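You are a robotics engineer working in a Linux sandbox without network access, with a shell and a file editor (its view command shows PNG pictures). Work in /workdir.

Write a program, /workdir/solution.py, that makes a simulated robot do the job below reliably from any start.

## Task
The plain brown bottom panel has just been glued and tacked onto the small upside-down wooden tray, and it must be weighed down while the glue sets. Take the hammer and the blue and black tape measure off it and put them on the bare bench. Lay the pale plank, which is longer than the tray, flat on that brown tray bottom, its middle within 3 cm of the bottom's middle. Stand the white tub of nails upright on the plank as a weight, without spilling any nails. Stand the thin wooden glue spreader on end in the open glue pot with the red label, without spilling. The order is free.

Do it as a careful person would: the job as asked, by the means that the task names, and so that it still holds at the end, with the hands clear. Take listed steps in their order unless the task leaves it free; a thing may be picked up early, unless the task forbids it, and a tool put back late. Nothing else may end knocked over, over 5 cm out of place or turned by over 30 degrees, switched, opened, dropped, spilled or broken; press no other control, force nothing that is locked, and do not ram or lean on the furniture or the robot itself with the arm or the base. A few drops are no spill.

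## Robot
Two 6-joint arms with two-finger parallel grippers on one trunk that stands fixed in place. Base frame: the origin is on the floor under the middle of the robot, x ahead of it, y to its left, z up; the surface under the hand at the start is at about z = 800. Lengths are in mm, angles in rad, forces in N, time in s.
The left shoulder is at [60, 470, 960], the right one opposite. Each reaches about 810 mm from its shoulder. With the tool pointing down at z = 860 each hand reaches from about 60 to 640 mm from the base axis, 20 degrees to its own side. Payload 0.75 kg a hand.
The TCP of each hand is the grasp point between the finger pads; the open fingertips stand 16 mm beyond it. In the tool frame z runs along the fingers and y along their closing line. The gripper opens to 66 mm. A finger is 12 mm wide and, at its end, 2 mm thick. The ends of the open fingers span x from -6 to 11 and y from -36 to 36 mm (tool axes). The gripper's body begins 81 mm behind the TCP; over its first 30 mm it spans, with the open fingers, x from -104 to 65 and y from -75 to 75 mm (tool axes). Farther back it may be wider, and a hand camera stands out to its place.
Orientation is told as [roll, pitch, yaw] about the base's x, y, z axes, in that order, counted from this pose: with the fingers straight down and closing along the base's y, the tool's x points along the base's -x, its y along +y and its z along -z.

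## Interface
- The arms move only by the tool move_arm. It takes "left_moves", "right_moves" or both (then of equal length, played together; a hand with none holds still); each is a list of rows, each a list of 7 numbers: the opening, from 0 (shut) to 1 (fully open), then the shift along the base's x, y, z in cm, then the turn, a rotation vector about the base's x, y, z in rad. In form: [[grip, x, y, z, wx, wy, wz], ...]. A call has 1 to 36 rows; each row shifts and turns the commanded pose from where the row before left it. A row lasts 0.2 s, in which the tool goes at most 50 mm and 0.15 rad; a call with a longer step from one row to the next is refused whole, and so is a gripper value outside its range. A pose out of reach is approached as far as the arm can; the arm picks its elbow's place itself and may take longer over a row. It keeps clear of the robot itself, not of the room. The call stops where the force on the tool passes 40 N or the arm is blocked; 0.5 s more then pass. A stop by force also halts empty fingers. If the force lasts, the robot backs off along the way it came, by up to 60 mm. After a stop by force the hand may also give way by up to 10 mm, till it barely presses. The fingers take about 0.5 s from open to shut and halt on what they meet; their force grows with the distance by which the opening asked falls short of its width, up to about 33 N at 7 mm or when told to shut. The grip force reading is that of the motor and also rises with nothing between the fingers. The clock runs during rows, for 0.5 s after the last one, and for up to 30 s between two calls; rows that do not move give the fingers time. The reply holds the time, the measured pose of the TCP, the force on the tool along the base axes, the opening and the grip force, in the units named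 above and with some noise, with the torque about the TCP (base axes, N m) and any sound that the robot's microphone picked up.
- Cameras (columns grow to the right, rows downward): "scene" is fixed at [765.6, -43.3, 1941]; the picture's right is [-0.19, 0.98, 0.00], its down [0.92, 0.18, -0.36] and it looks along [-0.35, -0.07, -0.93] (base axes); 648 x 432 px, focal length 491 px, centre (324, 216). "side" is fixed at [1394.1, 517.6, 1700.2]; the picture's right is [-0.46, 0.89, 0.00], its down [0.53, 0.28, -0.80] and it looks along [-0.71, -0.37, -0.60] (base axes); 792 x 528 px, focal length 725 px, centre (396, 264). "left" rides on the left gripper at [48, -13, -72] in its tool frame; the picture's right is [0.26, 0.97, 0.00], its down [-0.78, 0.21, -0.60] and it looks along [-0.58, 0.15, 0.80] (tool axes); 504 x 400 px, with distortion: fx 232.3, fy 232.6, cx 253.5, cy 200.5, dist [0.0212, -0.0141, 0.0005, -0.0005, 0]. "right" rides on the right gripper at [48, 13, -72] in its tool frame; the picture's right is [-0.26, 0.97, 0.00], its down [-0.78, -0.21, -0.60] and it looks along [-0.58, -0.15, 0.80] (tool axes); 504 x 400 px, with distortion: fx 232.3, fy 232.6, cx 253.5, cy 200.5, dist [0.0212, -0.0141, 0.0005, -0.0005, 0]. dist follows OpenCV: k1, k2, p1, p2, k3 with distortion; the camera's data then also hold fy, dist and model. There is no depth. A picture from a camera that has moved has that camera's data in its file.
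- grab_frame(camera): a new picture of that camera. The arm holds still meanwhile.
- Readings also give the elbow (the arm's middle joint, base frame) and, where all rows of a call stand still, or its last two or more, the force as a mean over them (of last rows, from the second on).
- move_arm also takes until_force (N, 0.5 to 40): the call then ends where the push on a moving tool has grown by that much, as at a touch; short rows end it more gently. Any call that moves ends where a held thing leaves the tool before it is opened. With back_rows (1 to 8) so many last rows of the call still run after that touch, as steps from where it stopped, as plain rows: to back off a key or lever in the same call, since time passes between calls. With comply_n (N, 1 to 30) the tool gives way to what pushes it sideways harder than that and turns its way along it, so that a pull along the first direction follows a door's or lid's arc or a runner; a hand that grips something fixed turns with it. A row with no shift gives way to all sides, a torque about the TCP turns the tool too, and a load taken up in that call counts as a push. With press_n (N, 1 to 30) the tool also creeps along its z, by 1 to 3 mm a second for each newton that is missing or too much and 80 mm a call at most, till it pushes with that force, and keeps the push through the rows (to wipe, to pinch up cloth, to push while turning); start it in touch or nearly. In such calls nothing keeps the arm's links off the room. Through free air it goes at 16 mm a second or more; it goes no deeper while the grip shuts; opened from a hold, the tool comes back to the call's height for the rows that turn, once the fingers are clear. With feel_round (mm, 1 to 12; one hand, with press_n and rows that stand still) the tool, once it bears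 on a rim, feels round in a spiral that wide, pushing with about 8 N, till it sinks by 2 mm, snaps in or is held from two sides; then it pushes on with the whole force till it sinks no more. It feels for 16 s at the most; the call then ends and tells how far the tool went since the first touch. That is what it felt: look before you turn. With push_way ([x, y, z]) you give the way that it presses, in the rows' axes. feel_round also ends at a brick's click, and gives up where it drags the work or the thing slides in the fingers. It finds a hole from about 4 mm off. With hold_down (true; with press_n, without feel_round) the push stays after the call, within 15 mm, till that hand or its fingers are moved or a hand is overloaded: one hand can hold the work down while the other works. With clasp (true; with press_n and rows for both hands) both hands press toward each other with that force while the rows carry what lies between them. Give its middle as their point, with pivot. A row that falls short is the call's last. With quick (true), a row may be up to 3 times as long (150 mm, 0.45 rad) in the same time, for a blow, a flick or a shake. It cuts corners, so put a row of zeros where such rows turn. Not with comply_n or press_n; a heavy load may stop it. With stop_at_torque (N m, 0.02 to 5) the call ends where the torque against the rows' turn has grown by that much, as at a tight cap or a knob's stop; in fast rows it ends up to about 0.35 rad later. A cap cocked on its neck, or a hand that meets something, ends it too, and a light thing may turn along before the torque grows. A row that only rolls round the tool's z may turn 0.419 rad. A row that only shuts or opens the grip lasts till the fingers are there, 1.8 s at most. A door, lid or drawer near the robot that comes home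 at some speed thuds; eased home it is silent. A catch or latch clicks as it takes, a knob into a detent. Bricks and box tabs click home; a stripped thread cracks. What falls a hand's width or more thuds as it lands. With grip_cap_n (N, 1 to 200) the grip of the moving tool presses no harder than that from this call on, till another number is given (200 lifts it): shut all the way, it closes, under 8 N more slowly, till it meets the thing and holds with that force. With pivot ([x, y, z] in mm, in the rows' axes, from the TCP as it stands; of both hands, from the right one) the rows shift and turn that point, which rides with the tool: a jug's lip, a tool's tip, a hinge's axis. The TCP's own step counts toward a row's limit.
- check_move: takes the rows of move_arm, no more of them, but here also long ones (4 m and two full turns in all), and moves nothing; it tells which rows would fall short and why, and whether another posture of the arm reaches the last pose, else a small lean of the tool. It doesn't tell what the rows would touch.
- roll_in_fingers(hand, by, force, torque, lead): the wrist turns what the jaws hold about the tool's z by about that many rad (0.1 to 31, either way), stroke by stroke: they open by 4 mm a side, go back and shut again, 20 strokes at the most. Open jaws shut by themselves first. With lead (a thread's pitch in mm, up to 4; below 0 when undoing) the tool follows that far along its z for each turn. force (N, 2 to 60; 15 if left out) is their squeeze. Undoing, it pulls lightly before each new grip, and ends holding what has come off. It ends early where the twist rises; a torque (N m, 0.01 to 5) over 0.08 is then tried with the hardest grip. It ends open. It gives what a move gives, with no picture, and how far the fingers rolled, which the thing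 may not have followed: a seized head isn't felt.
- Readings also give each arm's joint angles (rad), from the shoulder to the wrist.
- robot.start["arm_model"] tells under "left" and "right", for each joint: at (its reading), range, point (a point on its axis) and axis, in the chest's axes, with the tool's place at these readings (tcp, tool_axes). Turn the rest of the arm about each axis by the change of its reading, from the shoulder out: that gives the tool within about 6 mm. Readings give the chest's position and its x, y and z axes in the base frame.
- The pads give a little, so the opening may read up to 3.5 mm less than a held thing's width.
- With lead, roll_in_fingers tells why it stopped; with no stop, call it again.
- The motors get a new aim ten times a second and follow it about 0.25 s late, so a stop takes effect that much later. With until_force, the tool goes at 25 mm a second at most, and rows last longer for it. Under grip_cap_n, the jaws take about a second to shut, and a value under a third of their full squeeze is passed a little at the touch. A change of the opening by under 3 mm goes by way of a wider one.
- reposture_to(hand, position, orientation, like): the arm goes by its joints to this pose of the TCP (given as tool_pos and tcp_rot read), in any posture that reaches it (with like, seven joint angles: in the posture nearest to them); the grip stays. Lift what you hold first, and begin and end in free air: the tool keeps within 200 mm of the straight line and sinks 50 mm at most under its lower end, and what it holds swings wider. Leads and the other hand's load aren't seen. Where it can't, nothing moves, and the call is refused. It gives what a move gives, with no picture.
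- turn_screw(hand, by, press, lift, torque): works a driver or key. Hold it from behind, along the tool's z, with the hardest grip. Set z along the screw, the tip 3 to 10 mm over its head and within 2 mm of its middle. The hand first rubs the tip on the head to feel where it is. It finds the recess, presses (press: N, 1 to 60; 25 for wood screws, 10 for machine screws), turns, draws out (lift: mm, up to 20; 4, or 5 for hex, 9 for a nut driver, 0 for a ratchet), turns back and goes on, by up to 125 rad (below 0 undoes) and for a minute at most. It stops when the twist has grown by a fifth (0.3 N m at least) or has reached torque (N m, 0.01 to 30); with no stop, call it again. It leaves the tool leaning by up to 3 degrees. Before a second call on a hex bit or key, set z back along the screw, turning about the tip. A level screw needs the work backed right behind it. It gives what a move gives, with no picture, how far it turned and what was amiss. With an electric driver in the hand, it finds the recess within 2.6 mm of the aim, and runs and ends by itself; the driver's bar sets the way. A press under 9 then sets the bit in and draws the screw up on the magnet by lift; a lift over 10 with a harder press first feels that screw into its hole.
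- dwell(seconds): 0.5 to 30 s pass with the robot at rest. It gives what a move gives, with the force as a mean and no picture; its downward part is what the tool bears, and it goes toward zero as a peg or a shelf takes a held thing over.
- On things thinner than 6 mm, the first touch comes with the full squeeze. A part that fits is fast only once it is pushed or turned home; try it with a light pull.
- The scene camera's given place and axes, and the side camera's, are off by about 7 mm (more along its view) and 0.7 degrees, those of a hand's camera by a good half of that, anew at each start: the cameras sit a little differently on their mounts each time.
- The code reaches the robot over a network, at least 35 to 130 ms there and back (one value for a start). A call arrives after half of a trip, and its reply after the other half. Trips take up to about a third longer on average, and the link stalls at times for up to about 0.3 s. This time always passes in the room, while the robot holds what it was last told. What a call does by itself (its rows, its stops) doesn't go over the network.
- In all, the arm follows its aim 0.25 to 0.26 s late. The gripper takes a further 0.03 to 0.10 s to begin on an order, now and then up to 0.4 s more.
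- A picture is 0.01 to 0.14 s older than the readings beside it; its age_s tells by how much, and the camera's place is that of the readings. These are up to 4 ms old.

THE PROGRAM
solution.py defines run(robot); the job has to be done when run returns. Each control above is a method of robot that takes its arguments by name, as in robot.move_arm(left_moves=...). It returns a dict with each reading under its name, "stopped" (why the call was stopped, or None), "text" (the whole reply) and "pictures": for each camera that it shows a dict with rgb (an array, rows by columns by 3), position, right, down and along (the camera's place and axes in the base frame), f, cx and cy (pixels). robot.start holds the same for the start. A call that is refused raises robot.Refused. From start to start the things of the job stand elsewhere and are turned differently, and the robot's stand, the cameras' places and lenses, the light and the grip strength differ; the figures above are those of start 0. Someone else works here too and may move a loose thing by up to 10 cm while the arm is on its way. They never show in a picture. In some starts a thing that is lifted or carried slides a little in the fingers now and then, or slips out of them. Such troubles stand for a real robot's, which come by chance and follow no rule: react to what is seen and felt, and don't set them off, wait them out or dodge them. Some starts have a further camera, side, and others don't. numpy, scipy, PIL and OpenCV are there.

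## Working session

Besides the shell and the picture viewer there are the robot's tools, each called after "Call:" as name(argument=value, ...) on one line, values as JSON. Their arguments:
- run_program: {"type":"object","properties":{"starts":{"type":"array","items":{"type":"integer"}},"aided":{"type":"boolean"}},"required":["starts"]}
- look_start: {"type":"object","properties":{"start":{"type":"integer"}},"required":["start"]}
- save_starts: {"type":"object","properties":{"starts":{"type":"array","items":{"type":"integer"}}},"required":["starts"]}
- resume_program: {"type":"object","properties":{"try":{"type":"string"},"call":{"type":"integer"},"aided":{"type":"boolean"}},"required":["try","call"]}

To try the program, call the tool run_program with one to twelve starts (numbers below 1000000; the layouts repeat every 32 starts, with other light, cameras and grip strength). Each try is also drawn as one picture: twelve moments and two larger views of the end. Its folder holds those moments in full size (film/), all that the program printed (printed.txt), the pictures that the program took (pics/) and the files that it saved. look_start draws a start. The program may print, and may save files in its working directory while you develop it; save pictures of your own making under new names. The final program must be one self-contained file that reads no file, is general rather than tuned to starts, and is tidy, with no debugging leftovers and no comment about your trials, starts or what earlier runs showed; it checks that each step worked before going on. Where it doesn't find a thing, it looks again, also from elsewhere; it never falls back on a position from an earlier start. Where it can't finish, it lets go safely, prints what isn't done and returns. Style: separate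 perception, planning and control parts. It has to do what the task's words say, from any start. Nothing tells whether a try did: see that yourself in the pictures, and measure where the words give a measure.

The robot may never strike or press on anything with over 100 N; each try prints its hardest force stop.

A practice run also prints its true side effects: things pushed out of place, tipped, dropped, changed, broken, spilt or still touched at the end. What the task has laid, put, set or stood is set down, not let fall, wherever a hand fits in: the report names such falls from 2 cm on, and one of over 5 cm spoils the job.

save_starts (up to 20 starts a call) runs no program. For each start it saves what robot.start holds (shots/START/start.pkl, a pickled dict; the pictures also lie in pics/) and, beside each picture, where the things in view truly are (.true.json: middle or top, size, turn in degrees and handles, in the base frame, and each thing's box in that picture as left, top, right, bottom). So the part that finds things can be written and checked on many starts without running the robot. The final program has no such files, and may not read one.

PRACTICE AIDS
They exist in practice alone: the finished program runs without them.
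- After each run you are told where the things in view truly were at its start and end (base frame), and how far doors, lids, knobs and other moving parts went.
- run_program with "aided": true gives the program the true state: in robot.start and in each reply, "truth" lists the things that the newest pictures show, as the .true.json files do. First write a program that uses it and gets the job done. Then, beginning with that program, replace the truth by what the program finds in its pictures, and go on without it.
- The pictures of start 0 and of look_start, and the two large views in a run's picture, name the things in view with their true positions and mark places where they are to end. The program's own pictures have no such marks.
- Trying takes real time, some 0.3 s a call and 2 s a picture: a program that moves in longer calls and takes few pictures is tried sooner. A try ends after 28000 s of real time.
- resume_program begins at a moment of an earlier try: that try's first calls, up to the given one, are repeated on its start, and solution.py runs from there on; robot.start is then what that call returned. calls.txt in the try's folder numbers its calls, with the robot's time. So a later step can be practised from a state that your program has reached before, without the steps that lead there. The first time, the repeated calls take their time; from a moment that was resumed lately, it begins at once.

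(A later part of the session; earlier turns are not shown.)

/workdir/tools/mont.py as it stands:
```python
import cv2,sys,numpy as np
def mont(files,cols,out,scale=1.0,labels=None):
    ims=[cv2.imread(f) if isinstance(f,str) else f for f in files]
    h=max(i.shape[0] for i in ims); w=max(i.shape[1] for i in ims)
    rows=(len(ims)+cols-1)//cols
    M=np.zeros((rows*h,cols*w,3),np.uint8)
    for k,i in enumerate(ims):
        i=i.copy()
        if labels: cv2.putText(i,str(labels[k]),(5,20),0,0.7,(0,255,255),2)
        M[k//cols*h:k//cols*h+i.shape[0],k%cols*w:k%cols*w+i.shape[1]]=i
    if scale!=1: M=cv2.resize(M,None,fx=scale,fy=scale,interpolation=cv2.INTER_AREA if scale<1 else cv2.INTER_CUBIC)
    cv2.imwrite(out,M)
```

```bash
cd /workdir; ls; ls src tools runs; cat src/a_geom.py
```

```text
pics
runs
shots
solution.py
src
start0
tools
view
runs:
003_start2
004_start2
005_start0
005_start3
005_start6
005_start9
009_start10
009_start17
009_start22
010_start17
010_start22

src:
a_geom.py
b_shapes.py
c_view.py

tools:
data.py
det0.py
feat0.py
fing.py
fing2.py
fing3.py
lag.py
meas.py
meas2.py
meas3.py
mont.py
reg0.py
summ.py
summ2.py
"""Weigh down a freshly glued tray bottom, and stand the glue spreader in its pot.

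The hammer and the tape measure go from the tray to the bare bench, the plank onto the tray,
the nail tub onto the plank and the spreader into the glue pot.

Perception   finds each thing by its colours and fits its outline. All places are given in the
             frame of the scene camera's picture of the bench; the hand cameras are tied into
             that frame by the bench's own texture, which also shows where a hand truly is.
Planning     chooses the arm, the grasp, the place and clear paths from shape models.
Control      moves the soft arms in closed loop, and checks every grasp and every setting down.
Job          looks at the bench, does the next open step, and looks again.

Lengths are in mm and angles in rad; a pose is a 4 x 4 matrix.
"""
from itertools import product

import cv2
import numpy as np
from scipy import fft
from scipy.optimize import least_squares
from scipy.spatial import ConvexHull
from scipy.spatial.transform import Rotation

# ======================================================================================
# Geometry
# ======================================================================================

X, Y, Z = np.eye(3)
TOOL_DOWN = np.diag([-1.0, 1.0, -1.0])
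BENCH = 800.0


def turn(vector):
    """Rotation matrices of one or many rotation vectors."""
    vector = np.asarray(vector, float)
    return Rotation.from_rotvec(vector.reshape(-1, 3)).as_matrix().reshape(*vector.shape, 3)


def about(axis, angle):
    return turn(np.multiply.outer(angle, axis))


def frame(rotation=np.eye(3), origin=(0.0, 0.0, 0.0)):
    """One or many poses from rotations and origins."""
    rotation, origin = np.asarray(rotation), np.asarray(origin)
    pose = np.zeros((*np.broadcast_shapes(rotation.shape[:-2], origin.shape[:-1]), 4, 4))
    pose[..., :3, :3], pose[..., :3, 3], pose[..., 3, 3] = rotation, origin, 1
    return pose


def shift(vector):
    return frame(origin=vector)


def inverse(pose):
    rotation = np.swapaxes(pose[..., :3, :3], -1, -2)
    return frame(rotation, -(rotation @ pose[..., :3, 3:])[..., 0])


def apply(pose, points):
    """A list of points, carried by one pose or by each of many."""
    return np.asarray(points, float) @ np.swapaxes(pose[..., :3, :3], -1, -2) + pose[..., None, :3, 3]


def difference(start, end):
    """The shift and the turn, in base axes, that lead from one pose to another."""
    rotation = end[..., :3, :3] @ np.swapaxes(start[..., :3, :3], -1, -2)
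    vector = Rotation.from_matrix(rotation.reshape(-1, 3, 3)).as_rotvec().reshape(rotation.shape[:-1])
    return np.concatenate([end[..., :3, 3] - start[..., :3, 3], vector], -1)


def moved(pose, step):
    """A pose shifted, and turned about its own origin, in base axes."""
    step = np.asarray(step, float)
    return frame(turn(step[..., 3:]) @ pose[..., :3, :3], pose[..., :3, 3] + step[..., :3])


def blend(start, end, count):
    """Poses along the straight way from start to end, both included."""
    return moved(start, np.outer(np.linspace(0, 1, count), difference(start, end)))


def heading(pose):
    return np.arctan2(pose[..., 1, 0], pose[..., 0, 0])


def wrapped(angle, period=2 * np.pi):
    return (angle + period / 2) % period - period / 2


def length(vectors):
    return np.linalg.norm(vectors, axis=-1)


def ramp(values, zero, one):
    return np.clip((values - zero) / (one - zero), 0, 1)


def box(x, y, z):
    return np.array(list(product(x, y, z)), float)


def circle(radius, height, count=36):
    angles = np.linspace(0, 2 * np.pi, count, endpoint=False)
    return np.c_[radius * np.cos(angles), radius * np.sin(angles), np.full(count, float(height))]


def rectangle(half_x, half_y, height):
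    return np.array([(half_x * i, half_y * j, height) for i, j in ((1, 1), (-1, 1), (-1, -1), (1, -1))], float)


def patch(x, y, height, step=4.0):
    """Points that cover a level rectangle."""
    x, y = (np.linspace(low, high, int(round((high - low) / step)) + 1) for low, high in (x, y))
    return box(x, y, [height])


def band(half_x, half_y, height, width):
    """Points that cover a level strip round a rectangle."""
    points = patch((-half_x - width, half_x + width), (-half_y - width, half_y + width), height)
    return points[(np.abs(points[:, 0]) >= half_x) | (np.abs(points[:, 1]) >= half_y)]


def ring(inner, outer, height):
    points = patch((-outer, outer), (-outer, outer), height, 3.0)
    radius = length(points[:, :2])
    return points[(radius >= inner) & (radius <= outer)]


class Solid:
    """A convex body."""

    def __init__(self, corners, planes=None):
        self.corners = np.asarray(corners, float)
        self.planes = np.unique(ConvexHull(corners).equations.round(4), axis=0) if planes is None else planes
        self.low, self.high = self.corners.min(0), self.corners.max(0)

    def at(self, pose):
        return Solid(apply(pose, self.corners), self.planes @ inverse(pose))

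    def distance(self, points):
        """About how far points lie outside the body; below zero inside it."""
        points = np.asarray(points, float)
        result = length(np.maximum(np.maximum(self.low - points, points - self.high), 0))
        near = result < 40
        faces = (points[near] @ self.planes[:, :3].T + self.planes[:, 3]).max(-1)
        result[near] = np.where(result[near] > 0, np.maximum(faces, result[near]), faces)
        return result

    def hides(self, points, eye, margin):
        """Whether the body, grown by the margin, stands between each point and the eye."""
        depth = points @ self.planes[:, :3].T + self.planes[:, 3] - margin
        slope = (eye - points) @ self.planes[:, :3].T
        crossing = -depth / np.where(np.abs(slope) < 1e-9, 1e-9, slope)
        enters = np.where(slope < 0, crossing, 0).max(1)
        leaves = np.where(slope >= 0, crossing, 1).min(1)
        return np.maximum(enters, 0) < np.minimum(leaves, 1)

    def skin(self, step):
        """Points spread along the body's edges and over its faces."""
        points = []
        for triangle in self.corners[ConvexHull(self.corners).simplices]:
            count = int(length(triangle - np.roll(triangle, 1, 0)).max() / step * 2) + 1
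            weights = [(i, j, count - i - j) for i in range(count + 1) for j in range(count + 1 - i)]
            points.append(np.array(weights) @ triangle / count)
        points = np.concatenate([self.corners, *points])
        return points[np.unique(np.round(points / step), axis=0, return_index=True)[1]]
```

```bash
cd /workdir; cat src/b_shapes.py; cat src/c_view.py
```

```text
from a_geom import *


# ======================================================================================
# Models of the things and of the gripper
# ======================================================================================

class Shape:
    """A kind of thing as it rests. Its origin lies in its foot, x runs along it and z up.

    bodies    convex parts
    rims      closed lines that show as edges from above
    marks     (look, points, weight): how parts of it and of its surroundings look
    period    the turn about z after which it looks the same; 0 if it is round
    """

    def __init__(self, name, bodies, marks, period, rims=()):
        self.name, self.marks, self.period, self.rims = name, marks, period, rims
        self.bodies = [Solid(corners) for corners in bodies]
        self.corners = np.concatenate(bodies)
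        self.skin = np.concatenate([body.skin(16) for body in self.bodies])
        self.middle = (self.corners.min(0) + self.corners.max(0)) / 2
        self.height = self.corners[:, 2].max()
        self.radius = length(self.corners[:, :2]).max()


class Thing:
    """A shape in a pose."""

    def __init__(self, shape, pose):
        self.shape, self.pose = shape, pose
        self.name = shape.name
        self.place = pose[:3, 3]
        self.bodies = [body.at(pose) for body in shape.bodies]
        self.top = max(body.high[2] for body in self.bodies)

    def covers(self, points, margin=0.0):
        """Whether points lie over or under the thing's bounding rectangle."""
        local = apply(inverse(self.pose), points)[..., :2]
        corners = self.shape.corners[:, :2]
        return ((local > corners.min(0) - margin) & (local < corners.max(0) + margin)).all(-1)


def extruded(outline, axis, low, high):
    return np.concatenate([np.insert(np.array(outline, float), axis, end, axis=1) for end in (low, high)])


def hammer_shape(side):
    head = [(-10.5, -40), (10.5, -40), (10.5, 22), (1.5, 56), (-1.5, 56), (-10.5, 22)]
    handle = [(-13.5, 7), (-8, 1), (8, 1), (13.5, 7), (13.5, 16), (8, 22), (-8, 22), (-13.5, 16)]
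    mirror = np.array([1, side, 1])
    return Shape('hammer', [extruded(head, 2, 1, 22) * mirror, extruded(handle, 0, 11, 208)], [
        ('steel', patch((-6, 6), (-34, 34), 22) * mirror, 0.7),
        ('steel', patch((20, 200), (-9, 9), 22), -0.6),
        ('steel', patch((-32, -22), (-34, 34), 12), -0.6),
        ('brown', patch((160, 202), (-8, 8), 22), 0.3)], 2 * np.pi)


TAPE_OUTLINE = [(-34, 0), (34, 0)] + [(34 * np.cos(a), 33 + 34 * np.sin(a)) for a in np.linspace(0, np.pi, 11)]
TUB_RIM, TUB_WALL, TUB_SLOPE = 72.0, 67.5, 0.22

TRAY = Shape('tray', [box((-118.5, 118.5), (-75.5, 75.5), (0, 52))], [
    ('brown', patch((-112, 112), (-69, 69), 52), 1.2),
    ('brown', band(136, 93, 26, 12), -1.8)], np.pi, [rectangle(118.5, 75.5, 52)])
PLANK = Shape('plank', [box((-171.5, 171.5), (-27, 27), (0, 20))], [
    ('pale', patch((-166, 166), (-21, 21), 20), 1.0),
    ('pale', band(177, 33, 20, 8), -1.0)], np.pi, [rectangle(171.5, 27, 20)])
HAMMERS = [hammer_shape(1), hammer_shape(-1)]
TAPE = Shape('tape measure', [extruded(TAPE_OUTLINE, 1, -17, 17)], [
    ('black', patch((-28, 28), (-12, 12), 45), 0.9),
    ('blue', patch((-28, 28), (-18, 18), 45), 0.5),
    ('black', band(44, 34, 33, 8), -1.0)], np.pi)
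TAPE_ON_SIDE = Shape('tape measure', [extruded(np.array(TAPE_OUTLINE) - (0, 33), 2, 0, 34)], [
    ('black', ring(0, 32, 34), 0.7),
    ('blue', ring(14, 26, 34), 0.4),
    ('black', ring(52, 60, 17), -1.0)], 2 * np.pi)
TUB = Shape('nail tub', [np.r_[circle(55, 0), circle(TUB_RIM, 51), circle(TUB_RIM, 54)]], [
    ('grey', ring(0, 68, 54), 0.7),
    ('rough', ring(0, 32, 22), 0.3),
    ('grey', ring(82, 92, 54), -0.8)], 0, [circle(TUB_RIM, 53)])
POT = Shape('glue pot', [np.r_[circle(34.5, 0), circle(35.5, 116)]], [
    ('grey', ring(0, 31, 116), 1.0),
    ('white', ring(0, 22, 116), -0.8),
    ('rough', ring(0, 18, 116), -0.5),
    ('black', ring(0, 31, 116), -1.5),
    ('grey', ring(41, 50, 116), -0.6)], 0, [circle(35, 116)])
SPREADER = Shape('glue spreader', [extruded(
    [(-103.5, -7), (58, -8.5), (80, -9), (103.5, -3), (103.5, 3), (80, 9), (58, 8.5), (-103.5, 7)], 2, 1, 8)], [
    ('ridge', patch((-96, 96), (-3, 3), 7, 3), 1.0),
    ('ridge', patch((-96, 96), (11, 17), 4, 3), -0.5),
    ('ridge', patch((-96, 96), (-17, -11), 4, 3), -0.5),
    ('whiter', patch((66, 96), (-3, 3), 8, 3), 0.4),
    ('whiter', patch((-96, -66), (-3, 3), 8, 3), -0.2),
    ('odd', band(116, 24, 0, 8), -0.6)], 2 * np.pi)
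SHAPES = {'tray': [TRAY], 'tape measure': [TAPE, TAPE_ON_SIDE], 'hammer': HAMMERS, 'nail tub': [TUB],
          'plank': [PLANK], 'glue pot': [POT], 'glue spreader': [SPREADER]}

FULL_OPENING = 66.0
FINGERTIP = 16.0
FINGER = Solid(np.r_[box((-1.5, 8.3), (0, 2.1), [FINGERTIP]), box((-20, 19), (5, 25), [-36])])
FINGER_ROOT = Solid(np.r_[box((-20, 19), (5, 25), [-36]), box((-24, 31), (3, 25), (-44, -58)),
                          box((-22, 22), (3, 24), [-81])])
PALM = [Solid(box((-28, 35), (-75, 75), (-105, -81))), Solid(box((-30, 30), (-30, 30), (-200, -105))),
        Solid(box((35, 65), (-28, 28), (-100, -66))), Solid(box((-106, -30), (-24, 24), (-140, -90)))]


def finger_bodies(opening):
    """The two fingers in the tool's frame."""
    sides = [frame(np.diag([1.0, side, 1.0]), side * opening / 2 * Y) for side in (1, -1)]
    return [body.at(side) for side in sides for body in (FINGER, FINGER_ROOT)]
from b_shapes import *


# ======================================================================================
# Perception
# ======================================================================================

def sample(image, pixels):
    """Interpolated values of an image at an array of pixels."""
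    flat = np.asarray(pixels, np.float32).reshape(-1, 2)
    grid = np.zeros((len(flat) // 1024 + 1, 1024, 2), np.float32)
    grid.reshape(-1, 2)[:len(flat)] = flat
    values = cv2.remap(image, grid, None, cv2.INTER_LINEAR, borderMode=cv2.BORDER_REPLICATE)
    return values.reshape(-1, *image.shape[2:])[:len(flat)].reshape(*pixels.shape[:-1], *image.shape[2:])


def smooth(image, sigma, weights=None):
    if weights is None:
        return cv2.GaussianBlur(image, (0, 0), sigma)
    weights = weights.astype(np.float32).reshape(*weights.shape, *[1] * (image.ndim - 2))
    return smooth(image * weights, sigma) / (smooth(weights, sigma).reshape(weights.shape) + 1e-4)


def level_grid(low, high, step, height=BENCH):
    x, y = np.meshgrid(np.arange(low[0], high[0], step), np.arange(low[1], high[1], step), indexing='ij')
    return np.stack([x, y, np.full(x.shape, height)], -1).astype(float)


class View:
    """A picture with its camera, and what the picture's colours look like beside the bench's."""

    def __init__(self, picture):
        self.rgb = np.array(picture['rgb'])[..., :3]
        self.size = np.array(self.rgb.shape[1::-1])
        axes = np.array([picture['right'], picture['down'], picture['along']], float).T
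        self.pose = frame(Rotation.from_matrix(axes).as_matrix(), picture['position'])
        self.focal = np.array([picture['f'], picture.get('fy', picture['f'])], float)
        self.centre = np.array([picture['cx'], picture['cy']], float) - 0.5
        self.distortion = np.array(picture.get('dist', np.zeros(5)), float)
        self.blockers = []
        red, green, blue = np.moveaxis(np.log(self.rgb.astype(np.float32) + 10), -1, 0)
        self.tones = np.stack([(red + green + blue) / 3, red - green, (red + green) / 2 - blue], -1)
        self._looks, self._gradients = None, {}

    @property
    def eye(self):
        return self.pose[:3, 3]

    def project(self, points, pose=None):
        """The pixels of points; those beside or behind the camera fall far outside."""
        pose = self.pose if pose is None else pose
        local = (points - pose[:3, 3]) @ pose[:3, :3]
        depth = np.maximum(local[..., 2], 1e-3)
        x, y = np.clip(local[..., 0] / depth, -30, 30), np.clip(local[..., 1] / depth, -30, 30)
        if self.distortion.any():
            k1, k2, p1, p2, k3 = self.distortion
            square = np.minimum(x * x + y * y, 2.5)
            gain = 1 + square * (k1 + square * (k2 + square * k3))
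            x, y = (x * gain + 2 * p1 * x * y + p2 * (square + 2 * x * x),
                    y * gain + 2 * p2 * x * y + p1 * (square + 2 * y * y))
        return np.stack([x, y], -1) * self.focal + self.centre

    def frames(self, pixels, margin=2):
        return ((pixels >= margin) & (pixels <= self.size - 1 - margin)).all(-1)

    def sees(self, points, bodies=()):
        """Whether points are in the picture and hidden neither by the robot nor by these bodies."""
        seen = self.frames(self.project(points))
        for body, margin in self.blockers + [(body, 1.5) for body in bodies]:
            seen[seen] = ~body.hides(points[seen], self.eye, margin)
        return seen

    def uncovered(self, bodies, margin):
        """The mask of the pixels that show neither the robot nor these bodies."""
        mask = np.ones(self.size[::-1], np.uint8)
        for body, extra in self.blockers + [(body, 0) for body in bodies]:
            corners = (body.corners[:, None] + (margin + extra) * np.r_[np.eye(3), -np.eye(3)]).reshape(-1, 3)
            corners = corners[(corners - self.eye) @ self.pose[:3, 2] > 3]
            if len(corners) > 2:
                cv2.fillConvexPoly(mask, cv2.convexHull(self.project(corners).astype(np.int32)), 0)
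        return mask.astype(np.float32)

    def bench_pixels(self):
        """Pixels that most likely show the bench."""
        pixels = self.project(level_grid((320, -900), (1100, 900), 6).reshape(-1, 3))
        pixels = pixels[self.frames(pixels)]
        pixels = pixels[sample(self.tones, pixels)[:, 0] > np.log(85)]
        return pixels if len(pixels) > 200 else level_grid((0, 0), self.size, 8)[..., :2].reshape(-1, 2)

    @property
    def looks(self):
        """For each look that the shapes name, an image of how much each pixel has it."""
        if self._looks is None:
            bench = self.bench_pixels()
            tones = smooth(self.tones, 0.6) - np.median(sample(self.tones, bench), 0).astype(np.float32)
            plain = (np.abs(smooth(tones, 1.5)) < (0.3, 0.04, 0.11)).all(-1)
            small = cv2.resize(np.dstack([tones * plain[..., None], plain]).astype(np.float32), None,
                               fx=0.125, fy=0.125, interpolation=cv2.INTER_AREA)
            small = cv2.resize(smooth(small, 5), tuple(self.size))
            light, red, yellow = np.moveaxis(tones - small[..., :3] / (small[..., 3:] + 0.02), -1, 0)
            grain = smooth(np.abs(self.tones[..., 0] - smooth(self.tones[..., 0], 1.2)), 1.2)
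            grain /= np.median(sample(grain, bench))
            oddness = np.abs(smooth(np.dstack([light / 0.3, red / 0.045, yellow / 0.13]), 1.2)).max(-1)
            self._looks = {
                'brown': ramp(red, 0.015, 0.045) * ramp(yellow, -0.08, -0.02),
                'pale': ramp(light, 0.06, 0.18) * ramp(grain, 2.5, 1.2),
                'white': ramp(light, 0.08, 0.2),
                'grey': ramp(yellow, -0.04, -0.13) * ramp(light, -1.1, -0.8),
                'steel': ramp(yellow, -0.14, -0.26) * ramp(light, -0.15, -0.3) * ramp(red, -0.16, -0.1),
                'black': np.maximum(ramp(light, -0.35, -0.6), ramp(yellow, -0.35, -0.5)),
                'blue': ramp(yellow, -0.42, -0.6),
                'rough': ramp(grain, 1.3, 2.4),
                'ridge': ramp(light, -0.2, 0.2),
                'whiter': ramp(yellow, 0.0, -0.14) * ramp(light, -0.1, 0.05),
                'odd': ramp(oddness, 0.6, 1.0),
                'flat': ramp(smooth(grain, 2.5), 0.55, 0.35)}
        return self._looks

    def gradients(self, sigma):
        """The gradients of the three tones, in units of what the bench's speckle gives."""
        if sigma not in self._gradients:
            tones = smooth(self.tones, sigma)
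            both = np.stack([cv2.Sobel(tones, cv2.CV_32F, 1, 0), cv2.Sobel(tones, cv2.CV_32F, 0, 1)])
            bench = self.bench_pixels()
            speckle = np.median(np.abs(np.r_[sample(both[0], bench), sample(both[1], bench)]), 0)
            self._gradients[sigma] = (both / (speckle * (1.0, 1.5, 1.2) + 1e-4)).astype(np.float32)
        return self._gradients[sigma]


class Outline:
    """The edges of a thing that one view should show, in short runs of points."""

    RUN = 5

    def __init__(self, view, thing, bodies):
        self.view = view
        shape = thing.shape
        loops = [(rim, []) for rim in shape.rims]
        for body, placed in zip(shape.bodies, thing.bodies):
            pixels = view.project(placed.corners).astype(np.float32)
            rays = placed.corners - view.eye
            if (rays @ view.pose[:3, 2] < 5).any():
                across = np.linalg.svd(rays.mean(0)[None])[2]
                pixels = (rays @ across[1:].T / np.maximum(np.abs(rays @ across[0]), 1)[:, None]).astype(np.float32)
            others = [other for other in thing.bodies if other is not placed]
            loops.append((body.corners[cv2.convexHull(pixels, returnPoints=False)[:, 0]], others))
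        runs = [self._runs(loop, thing.pose, list(bodies) + others) for loop, others in loops]
        self.points, self.normals = (np.concatenate(part) for part in zip(*runs))

    def _runs(self, loop, pose, bodies):
        loop = np.r_[loop, loop[:1]]
        along = np.r_[0, np.cumsum(length(np.diff(loop, axis=0)))]
        stations = np.arange(0, along[-1], 0.5)
        points = np.stack([np.interp(stations, along, loop[:, axis]) for axis in range(3)], -1)
        pixels = self.view.project(apply(pose, points))
        steps = np.roll(pixels, -1, 0) - pixels
        chosen = np.unique(np.cumsum(np.minimum(length(steps), 3)) // 2.5, return_index=True)[1]
        chosen = chosen[:len(chosen) // self.RUN * self.RUN]
        normals = steps[chosen, ::-1] * (1, -1) / (length(steps[chosen])[:, None] + 1e-9)
        seen = self.view.sees(apply(pose, points[chosen]), bodies).reshape(-1, self.RUN).all(1)
        return points[chosen].reshape(-1, self.RUN, 3)[seen], normals.reshape(-1, self.RUN, 2)[seen]

    def __len__(self):
        return len(self.points)

    def support(self, poses, sigma):
        """For each pose, how clearly the picture shows these edges there, from 0 to 1."""
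        pixels = self.view.project(apply(poses, self.points.reshape(-1, 3)))
        normals = self.normals.reshape(-1, 2, 1).astype(np.float32)
        across = sum(sample(image, pixels) * normals[:, axis] for axis, image in enumerate(self.view.gradients(sigma)))
        strength = length(across.reshape(len(poses), -1, self.RUN, 3).mean(2))
        return (strength / (strength + 5)).mean(1)


def fit(views, thing, bodies, spread, pivot=None, stiffness=0.0):
    """Move a thing till its outline lies best on the edges in the views.

    spread gives the range of the search along and about the axes of the pivot. Returns the
    thing and how well the edges support it, or 0 if too little of it can be seen.
    """
    random = np.random.default_rng(0)
    spread = np.array(spread, float)
    pivot = thing.pose if pivot is None else pivot
    relative = inverse(pivot) @ thing.pose
    best, scatter, support = np.zeros(6), np.diag(spread ** 2), 0.0
    for stage, sigma in enumerate((2.0, 2.0, 1.0, 1.0, 1.0, 1.0)):
        if stage % 2 == 0:
            outlines = [outline for outline in (Outline(view, thing, bodies) for view in views) if len(outline) > 2]
            if sum(map(len, outlines)) < 6:
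                return thing, 0.0
            weights = np.sqrt([len(outline) for outline in outlines])
        count = 25 * np.count_nonzero(spread) * (3 if stage == 0 else 1)
        steps = np.r_[best[None], random.multivariate_normal(best, scatter, count)]
        poses = pivot @ frame(turn(steps[:, 3:]), steps[:, :3]) @ relative
        supports = np.average([outline.support(poses, sigma) for outline in outlines], 0, weights)
        order = np.argsort(stiffness * ((steps / (spread + 1e-9)) ** 2).sum(1) - supports)[:10]
        best, support = steps[order[0]], supports[order[0]]
        scatter = (steps[order] - best).T @ (steps[order] - best) / 12 + np.diag((0.03 * spread) ** 2)
        thing = Thing(thing.shape, poses[order[0]])
    return thing, support


def fit_resting(views, thing, bodies, reach=3.0):
    """Fit a thing that lies on a level surface."""
    swing = 1.3 * reach / max(thing.shape.radius, 50) if thing.shape.period else 0
    return fit(views, thing, bodies, (reach, reach, 0, 0, 0, swing), thing.pose @ shift(thing.shape.middle))


def likeness(view, thing, bodies):
    """How well the colours at a thing's place agree with its marks; None if they are hidden."""
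    total = 0.0
    for look, points, weight in thing.shape.marks:
        points = apply(thing.pose, points)
        seen = view.sees(points, bodies)
        if seen.mean() > 0.12:
            total += weight * sample(view.looks[look], view.project(points[seen])).mean()
        elif weight > 0.5:
            return None
    return total


def candidates(view, shape, foot, low, high, count):
    """The poses within a region of the bench at which a shape's marks match the picture best."""
    step = 2.5 if shape is SPREADER else 3.0
    half = int(max(length(points[:, :2]).max() for _, points, _ in shape.marks) / step) + 2
    grid = level_grid(np.array(low) - half * step, np.array(high) + half * step, step, foot)
    size = [cv2.getOptimalDFTSize(n) for n in grid.shape[:2]]
    uncovered = view.uncovered([], 0)
    spectra = []
    for look, points, _ in shape.marks:
        pixels = view.project(grid + points[:, 2].mean() * Z)
        spectra.append(fft.rfft2(sample(view.looks[look] * uncovered, pixels) * view.frames(pixels), size))
    best, best_yaw = np.full(grid.shape[:2], -np.inf), np.zeros(grid.shape[:2])
    for yaw in np.arange(0, shape.period or 1e-3, min(7.5 / shape.radius, 0.15)):
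        total = 0
        for spectrum, (_, points, weight) in zip(spectra, shape.marks):
            kernel = np.zeros(size, np.float32)
            cells = np.round(points @ about(Z, yaw).T / -step).astype(int)
            np.add.at(kernel, (cells[:, 0], cells[:, 1]), weight / len(points))
            total = total + spectrum * fft.rfft2(kernel)
        score = fft.irfft2(total, size)[:grid.shape[0], :grid.shape[1]]
        best_yaw[score > best] = yaw
        best = np.maximum(best, score)
    best, best_yaw, grid = (array[half:-half, half:-half] for array in (best, best_yaw, grid))
    poses = []
    while len(poses) < count and best.max() > 0.15:
        cell = np.unravel_index(best.argmax(), best.shape)
        poses.append(frame(about(Z, best_yaw[cell]), grid[cell]))
        best[length(grid - grid[cell]) < 25] = -np.inf
    return poses
```

```bash
cd /workdir; cat tools/det0.py tools/data.py; cat tools/reg0.py; cat tools/fing3.py
```

```text
from data import *
from c_view import *
import time
from multiprocessing import Pool
cv2.setNumThreads(1)
SH={'tray':TRAY,'hammer':HAMMERS[0],'tape':TAPE,'plank':PLANK,'tub':TUB,'pot':POT,'spreader':SPREADER}
def true_thing(n,t):
    sh=SH[n]; foot=852 if n in('hammer','tape') else 800
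    yaw=np.radians(t['yaw'])+(np.pi if n in('hammer','spreader') else 0); R=about(Z,yaw)
    p=np.array(t['centre'])-R@sh.middle; p[2]=foot
    return Thing(sh,frame(R,p))
def one(s):
    d,th=load(s); v=View(d['pictures']['scene']); out=[]
    dark=cv2.morphologyEx((v.rgb.max(2)<100).astype(np.uint8),cv2.MORPH_OPEN,np.ones((5,5)))
    n_,lab,st,_=cv2.connectedComponentsWithStats(dark); arm=(st[lab,4]>2500)&(lab>0); arm=cv2.dilate(arm.astype(np.uint8),np.ones((9,9))).astype(np.float32)
    T={n:true_thing(n,th[NAMES[n]]) for n in SH if NAMES[n] in th}
    for n in sys.argv[1:]:
        if n not in T: continue
        tt=T[n]; occ=sample(arm,v.project(apply(tt.pose,tt.shape.skin))).mean()
        t0=time.time()
        C=candidates(v,SH[n],tt.place[2],(220,-700),(800,750),6); t1=time.time(); R=[]
        for p in C:
            t,sup=fit_resting([v],Thing(SH[n],p),[]); lk=likeness(v,t,[])
            e=length(t.place-tt.place); ey=abs(wrapped(heading(t.pose)-heading(tt.pose),SH[n].period)) if SH[n].period else 0
            R.append((e<45 and ey<0.2,sup,lk if lk is not None else -1,t.place-tt.place,np.degrees(ey),t.place))
        out.append((s,n,occ,R,t1-t0,time.time()-t1))
    return out
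if __name__=='__main__':
    res=sum(Pool(2).map(one,starts()),[])
    pickle.dump(res,open('/tmp/det.pkl','wb'))
    for n in sys.argv[1:]:
        rr=[r for r in res if r[1]==n and r[2]<0.03]; good=[];bad=[]
        for s,_,occ,R,a,b in rr:
            g=[r for r in R if r[0]]; w=[r for r in R if not r[0]]
            if not g: print(n,s,'MISSED',[(r[3].round(),round(r[4])) for r in R[:2]]); continue
            g=max(g,key=lambda r:r[1]+r[2]/2); good.append((g[1],g[2],g[4],s))
            if w: w=max(w,key=lambda r:r[1]+r[2]/2); bad.append((w[1],w[2],g[1]+g[2]/2-w[1]-w[2]/2,s,*w[5][:2]))
        good=np.array(good);bad=np.array(bad).reshape(-1,6); pc=lambda a:np.percentile(a,[0,5,50,95,100]).round(2)
        print(n,len(rr),'time',np.mean([r[4:] for r in rr],0).round(2),'\n  good sup',pc(good[:,0]),'like',pc(good[:,1]),'yawerr',pc(good[:,2]))
        if len(bad): print('  bad  sup',pc(bad[:,0]),'like',pc(bad[:,1]),'margin',pc(bad[:,2])); print('  worst',[tuple(float(round(x,2)) for x in b) for b in bad[np.argsort(bad[:,2])[:3]]])
import sys,pickle,json,glob,os; sys.path[:0]=['/workdir/src','/workdir/tools']
import numpy as np
from mont import mont
NAMES={'tray':'tray bottom','hammer':'hammer','tape':'tape measure','plank':'plank','tub':'nail tub','pot':'glue pot','spreader':'glue spreader'}
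def starts(): return sorted(int(s) for s in os.listdir('/workdir/shots'))
def load(s):
    d=pickle.load(open(f'/workdir/shots/{s}/start.pkl','rb')); th={}
    for f in sorted(glob.glob(f'/workdir/shots/{s}/pics/*.true.json')):
        for t in json.load(open(f))['things']:
            if 'centre' in t: th[t['name']]=t
            elif t['name']!='glue pot': th[t['name']]=dict(t,centre=t['top'])
    return d,th
import sys,pickle,time; sys.path[:0]=['src','tools']
from b_view import *
from mont import mont
from scipy.optimize import least_squares
def rpose(r,h): return frame(Rotation.from_euler('xyz',r[h+'_tcp_rot']).as_matrix()@TOOL_DOWN, r[h+'_tool_pos'])
STEP=1.5; LOW=np.array([150.,-900]); HIGH=np.array([1200.,900])
GRID=plane_grid(LOW,HIGH,STEP,BENCH)
def texture(view,ok):
    g=np.log(cv2.cvtColor(view.rgb,cv2.COLOR_RGB2GRAY).astype(np.float32)+12)
    return g
def band(img,ok):
    w=ok.astype(np.float32)
    b=lambda s: cv2.GaussianBlur(img*w,(0,0),s)/np.maximum(cv2.GaussianBlur(w,(0,0),s),1e-3)
    d=(b(1.0)-b(4.5))*w
    return np.tanh(d/0.1).astype(np.float32)
def ortho(view,grid,free=None):
    px=view.project(grid); ok=view.inside(px,2)
    g=np.log(cv2.cvtColor(view.rgb,cv2.COLOR_RGB2GRAY).astype(np.float32)+12)
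    if free is not None: ok&=sample(free.astype(np.float32),px)>0.99
    return band(sample(g,px),ok),ok
def lightmask(view):
    g=cv2.GaussianBlur(view.rgb.max(2),(0,0),1.5)
    return cv2.erode((g>85).astype(np.uint8),np.ones((7,7)))
def register(view,ref,refok,dbg=False):
    nominal=view.pose.copy(); free=lightmask(view)
    for it,(half,reach) in enumerate([(14,26),(12,5),(10,3)]):
        c=view.pose[:3,3]
        i0=np.clip(((c[:2]-420-LOW)/STEP).astype(int),0,None); i1=((c[:2]+420-LOW)/STEP).astype(int)
        sl=np.s_[i0[0]:i1[0],i0[1]:i1[1]]
        G=GRID[sl]; img,ok=ortho(view,G,free)
        ray=G-c; dist=np.linalg.norm(ray,axis=2)
        ok&=(dist**2/np.abs(ray[...,2])/view.focal[0]<3.2)
        R=ref[sl]; Rok=refok[sl]
        full=cv2.blur(ok.astype(np.float32),(2*half+1,)*2)>0.9
        full&=cv2.blur(Rok.astype(np.float32),(2*half+1,)*2)>0.9
        m=half+reach; A=[];B=[];S=[]
        for i in range(m,G.shape[0]-m,half):
            for j in range(m,G.shape[1]-m,half):
                if not full[i,j]: continue
                s=cv2.matchTemplate(R[i-m:i+m+1,j-m:j+m+1],img[i-half:i+half+1,j-half:j+half+1],cv2.TM_CCOEFF_NORMED)
                a,b=np.unravel_index(s.argmax(),s.shape)
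                if s[a,b]<0.35 or not(0<a<2*reach and 0<b<2*reach): continue
                da=(s[a+1,b]-s[a-1,b])/(2*(2*s[a,b]-s[a+1,b]-s[a-1,b])+1e-9)
                db=(s[a,b+1]-s[a,b-1])/(2*(2*s[a,b]-s[a,b+1]-s[a,b-1])+1e-9)
                A.append(G[i,j]); B.append(G[i,j]+STEP*np.array([a+da-reach,b+db-reach,0])); S.append(s[a,b])
        if len(A)<8: return None
        A=np.array(A);B=np.array(B); px=view.project(A)
        if it==0:
            Hm,inl=cv2.findHomography(A[:,:2],B[:,:2],cv2.RANSAC,2.5)
            if Hm is None: return None
            inl=inl[:,0]>0
        else: inl=np.ones(len(A),bool)
        local=view.rays(px)@view.pose[:3,:3]
        def res(x,inl=inl):
            T=moved(nominal,x); r=local[inl]@T[:3,:3].T
            hit=T[:3,3]+r*((BENCH-T[2,3])/r[:,2])[:,None]
            return np.r_[(hit-B[inl])[:,:2].ravel(),x[:3]/40,x[3:]/0.1]
        sol=least_squares(res,difference(nominal,view.pose),loss='cauchy',f_scale=0.6 if it else 1.5,x_scale=[1,1,1,.005,.005,.005])
        view.pose=moved(nominal,sol.x)
        e=np.linalg.norm(res(sol.x,np.ones(len(A),bool))[:-6].reshape(-1,2),axis=1)
    return (e<1.2).sum(),len(e),np.median(e),np.median(S)
if __name__=='__main__':
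  for run in sys.argv[1:]:
    log=pickle.load(open(run+'/log.pkl','rb')); out=[]
    for e in log:
        if e['kind']=='move': last=e['r']
        if e['kind']!='pic': continue
        v=View(e['r']['pictures'][e['cam']]); h=e['cam']
        if h=='scene': ref,refok=ortho(v,GRID,lightmask(v)); continue
        if h=='side': continue
        nom=v.pose.copy(); T=rpose(last,h); t=time.time()
        q=register(v,ref,refok)
        true=v.pose@inverse(nom)@T
        out.append((h,q,T,true,np.array(last[h+'_joint angles']),time.time()-t))
    print(run)
    for h in ('left','right'):
        for hh,q,T,true,j,t in out:
            if hh==h:
                d=difference(T,true)
                print(h[0],np.round(T[:3,3]).astype(int),'err',' '.join(f'{x:6.1f}' for x in np.r_[d[:3],np.degrees(d[3:])]),'| tool',' '.join(f'{x:5.1f}' for x in np.degrees(d[3:]@T[:3,:3])),'|',q and (int(q[0]),q[1],round(float(q[2]),2),round(float(q[3]),2)),round(t,2))
    pickle.dump(out,open(run+'/reg.pkl','wb'))
from data import *
from b_view import *
from scipy.optimize import least_squares
def rpose(r,h): return frame(Rotation.from_euler('xyz',r[h+'_tcp_rot']).as_matrix()@TOOL_DOWN, r[h+'_tool_pos'])
# parameters: near tip x, far tip x, far base x, near base x, base thickness, tip thickness
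def outline(p,half,hs):
    xn,xf,xd,xe,te,tt,zt,yo,yd=p; P=[];Q=[];C=[]
    for s in (1,-1):
        A=np.array([xn,s*(half+tt),zt]);B=np.array([xn,s*(half+yo),zt]);Cc=np.array([xf,s*(half+yo),zt]);D=np.array([xd,s*(half+yd),-36]);E=np.array([xe,s*(half+te),-36])
        mid=np.array([2,s*(half+3),0])
        for a,b,ts in ((A,E,np.linspace(.04,.6,14)),(Cc,D,np.linspace(.04,.85,16)),(B,Cc,np.linspace(.25,.75,5))):
            if (a is not A) and s*hs>0 and half<20: continue
            for t in ts: P.append(a+t*(b-a));Q.append(b-a);C.append(mid)
    return np.array(P),np.array(Q),np.array(C)
def measure(v,M,p,half,hs,reach):
    P,Q,C=outline(p,half,hs); u=v.project(P,M); t=v.project(P+Q*0.01,M)-u; n=t[:,::-1]*[1,-1]; n/=np.linalg.norm(n,axis=1)[:,None]
    n*=np.sign(((u-v.project(C,M))*n).sum(1))[:,None]
    o=np.arange(-reach,reach+.01,.25); g=v.rgb.max(2).astype(np.float32)
    pr=sample(g,u[:,None]+o[:,None]*n[:,None]); d=pr[:,8:]-pr[:,:-8]; dark=np.pad(pr,((0,0),(6,0)),'edge')[:,:d.shape[1]]<95
    d=d*dark*np.exp(-.5*(o[4:-4]/reach)**2); k=d.argmax(1); ok=(d.max(1)>25)&v.inside(u,3)
    return u+o[4:-4][k][:,None]*n,n,ok
def fit(v,M0,p,half,hs):
    x=np.zeros(6); sig=np.array([3,3,4,.005,.005,.005])
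    for reach in (30,15,6,4):
        m,n,ok=measure(v,moved(M0,x),p,half,hs,reach); P=outline(p,half,hs)[0]
        f=lambda x:np.r_[((v.project(P,moved(M0,x))-m)*n).sum(1)[ok],x/sig]
        x=least_squares(f,x,loss='soft_l1',f_scale=reach/6,x_scale=sig).x
    return x,m,n,ok,f(x)[:-6]

groups=[]
for s in starts()[:60]:
    d,_=load(s)
    for h in ('left','right'): v=View(d['pictures'][h]); groups.append((inverse(rpose(d,h))@v.pose,1 if h=='right' else -1,[(v,33)]))
for run in ('010_start17','010_start22'):
  log=pickle.load(open(f'/workdir/runs/{run}/log.pkl','rb')); d=log[0]['r']
  for h in ('left','right'):
    L=[]
    for e in log:
        if e['kind']=='move': last=e['r']
        if e['kind']=='pic' and e['cam']==h and 8<last[h+'_opening']/2<30: L.append((View(e['r']['pictures'][h]),last[h+'_opening']/2))
    v=View(d['pictures'][h]); groups.append((inverse(rpose(d,h))@v.pose,1 if h=='right' else -1,[(v,33)]+L))
p=np.array([8.4,-1.9,-10.6,21,16.2,.3,16,0,0])
sig=np.array([3,3,4,.005,.005,.005])
X=np.array([fit(L[0][0],M,p,33,hs)[0] for M,hs,L in groups])
from scipy.sparse import lil_matrix
for it in range(4):
    ms=[[measure(v,moved(M,x),p,half,hs,5 if half>30 or it>0 else 14) for v,half in L] for (M,hs,L),x in zip(groups,X)]
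    def parts(z):
        q=z[:9]; X=z[9:].reshape(-1,6); O={}
        out=[]
        for (M,hs,L),x,mm in zip(groups,X,ms):
            r=[]
            for (v,half),(m,n,ok) in zip(L,mm):
                if (half,hs) not in O: O[half,hs]=outline(q,half,hs)[0]
                r.append(((v.project(O[half,hs],moved(M,x))-m)*n).sum(1)[ok]*(1 if len(L)==1 else 3))
            out.append(np.concatenate(r+[x/sig]))
        return out
    z=np.r_[p,X.ravel()]; P=parts(z); J=lil_matrix((sum(map(len,P)),len(z)),dtype=int); k=0
    for i,r in enumerate(P): J[k:k+len(r),:9]=1; J[k:k+len(r),9+6*i:15+6*i]=1; k+=len(r)
    z=least_squares(lambda z:np.concatenate(parts(z)),z,jac_sparsity=J,loss='soft_l1',x_scale=np.r_[np.ones(9),np.tile(sig,len(groups))],max_nfev=25).x
    p=z[:9]; X=z[9:].reshape(-1,6); P=parts(z)
    print(p.round(2),'res',np.median([np.abs(r[:-6]).mean() for r in P]).round(2),[round(np.abs(r[:-6]).mean()/3,2) for r in P[-4:]])
    for k in (0,1): print('  mean',(X[k::2].mean(0)*[1,1,1,57,57,57]).round(2),'std',(X[k::2].std(0)*[1,1,1,57,57,57]).round(2))
```

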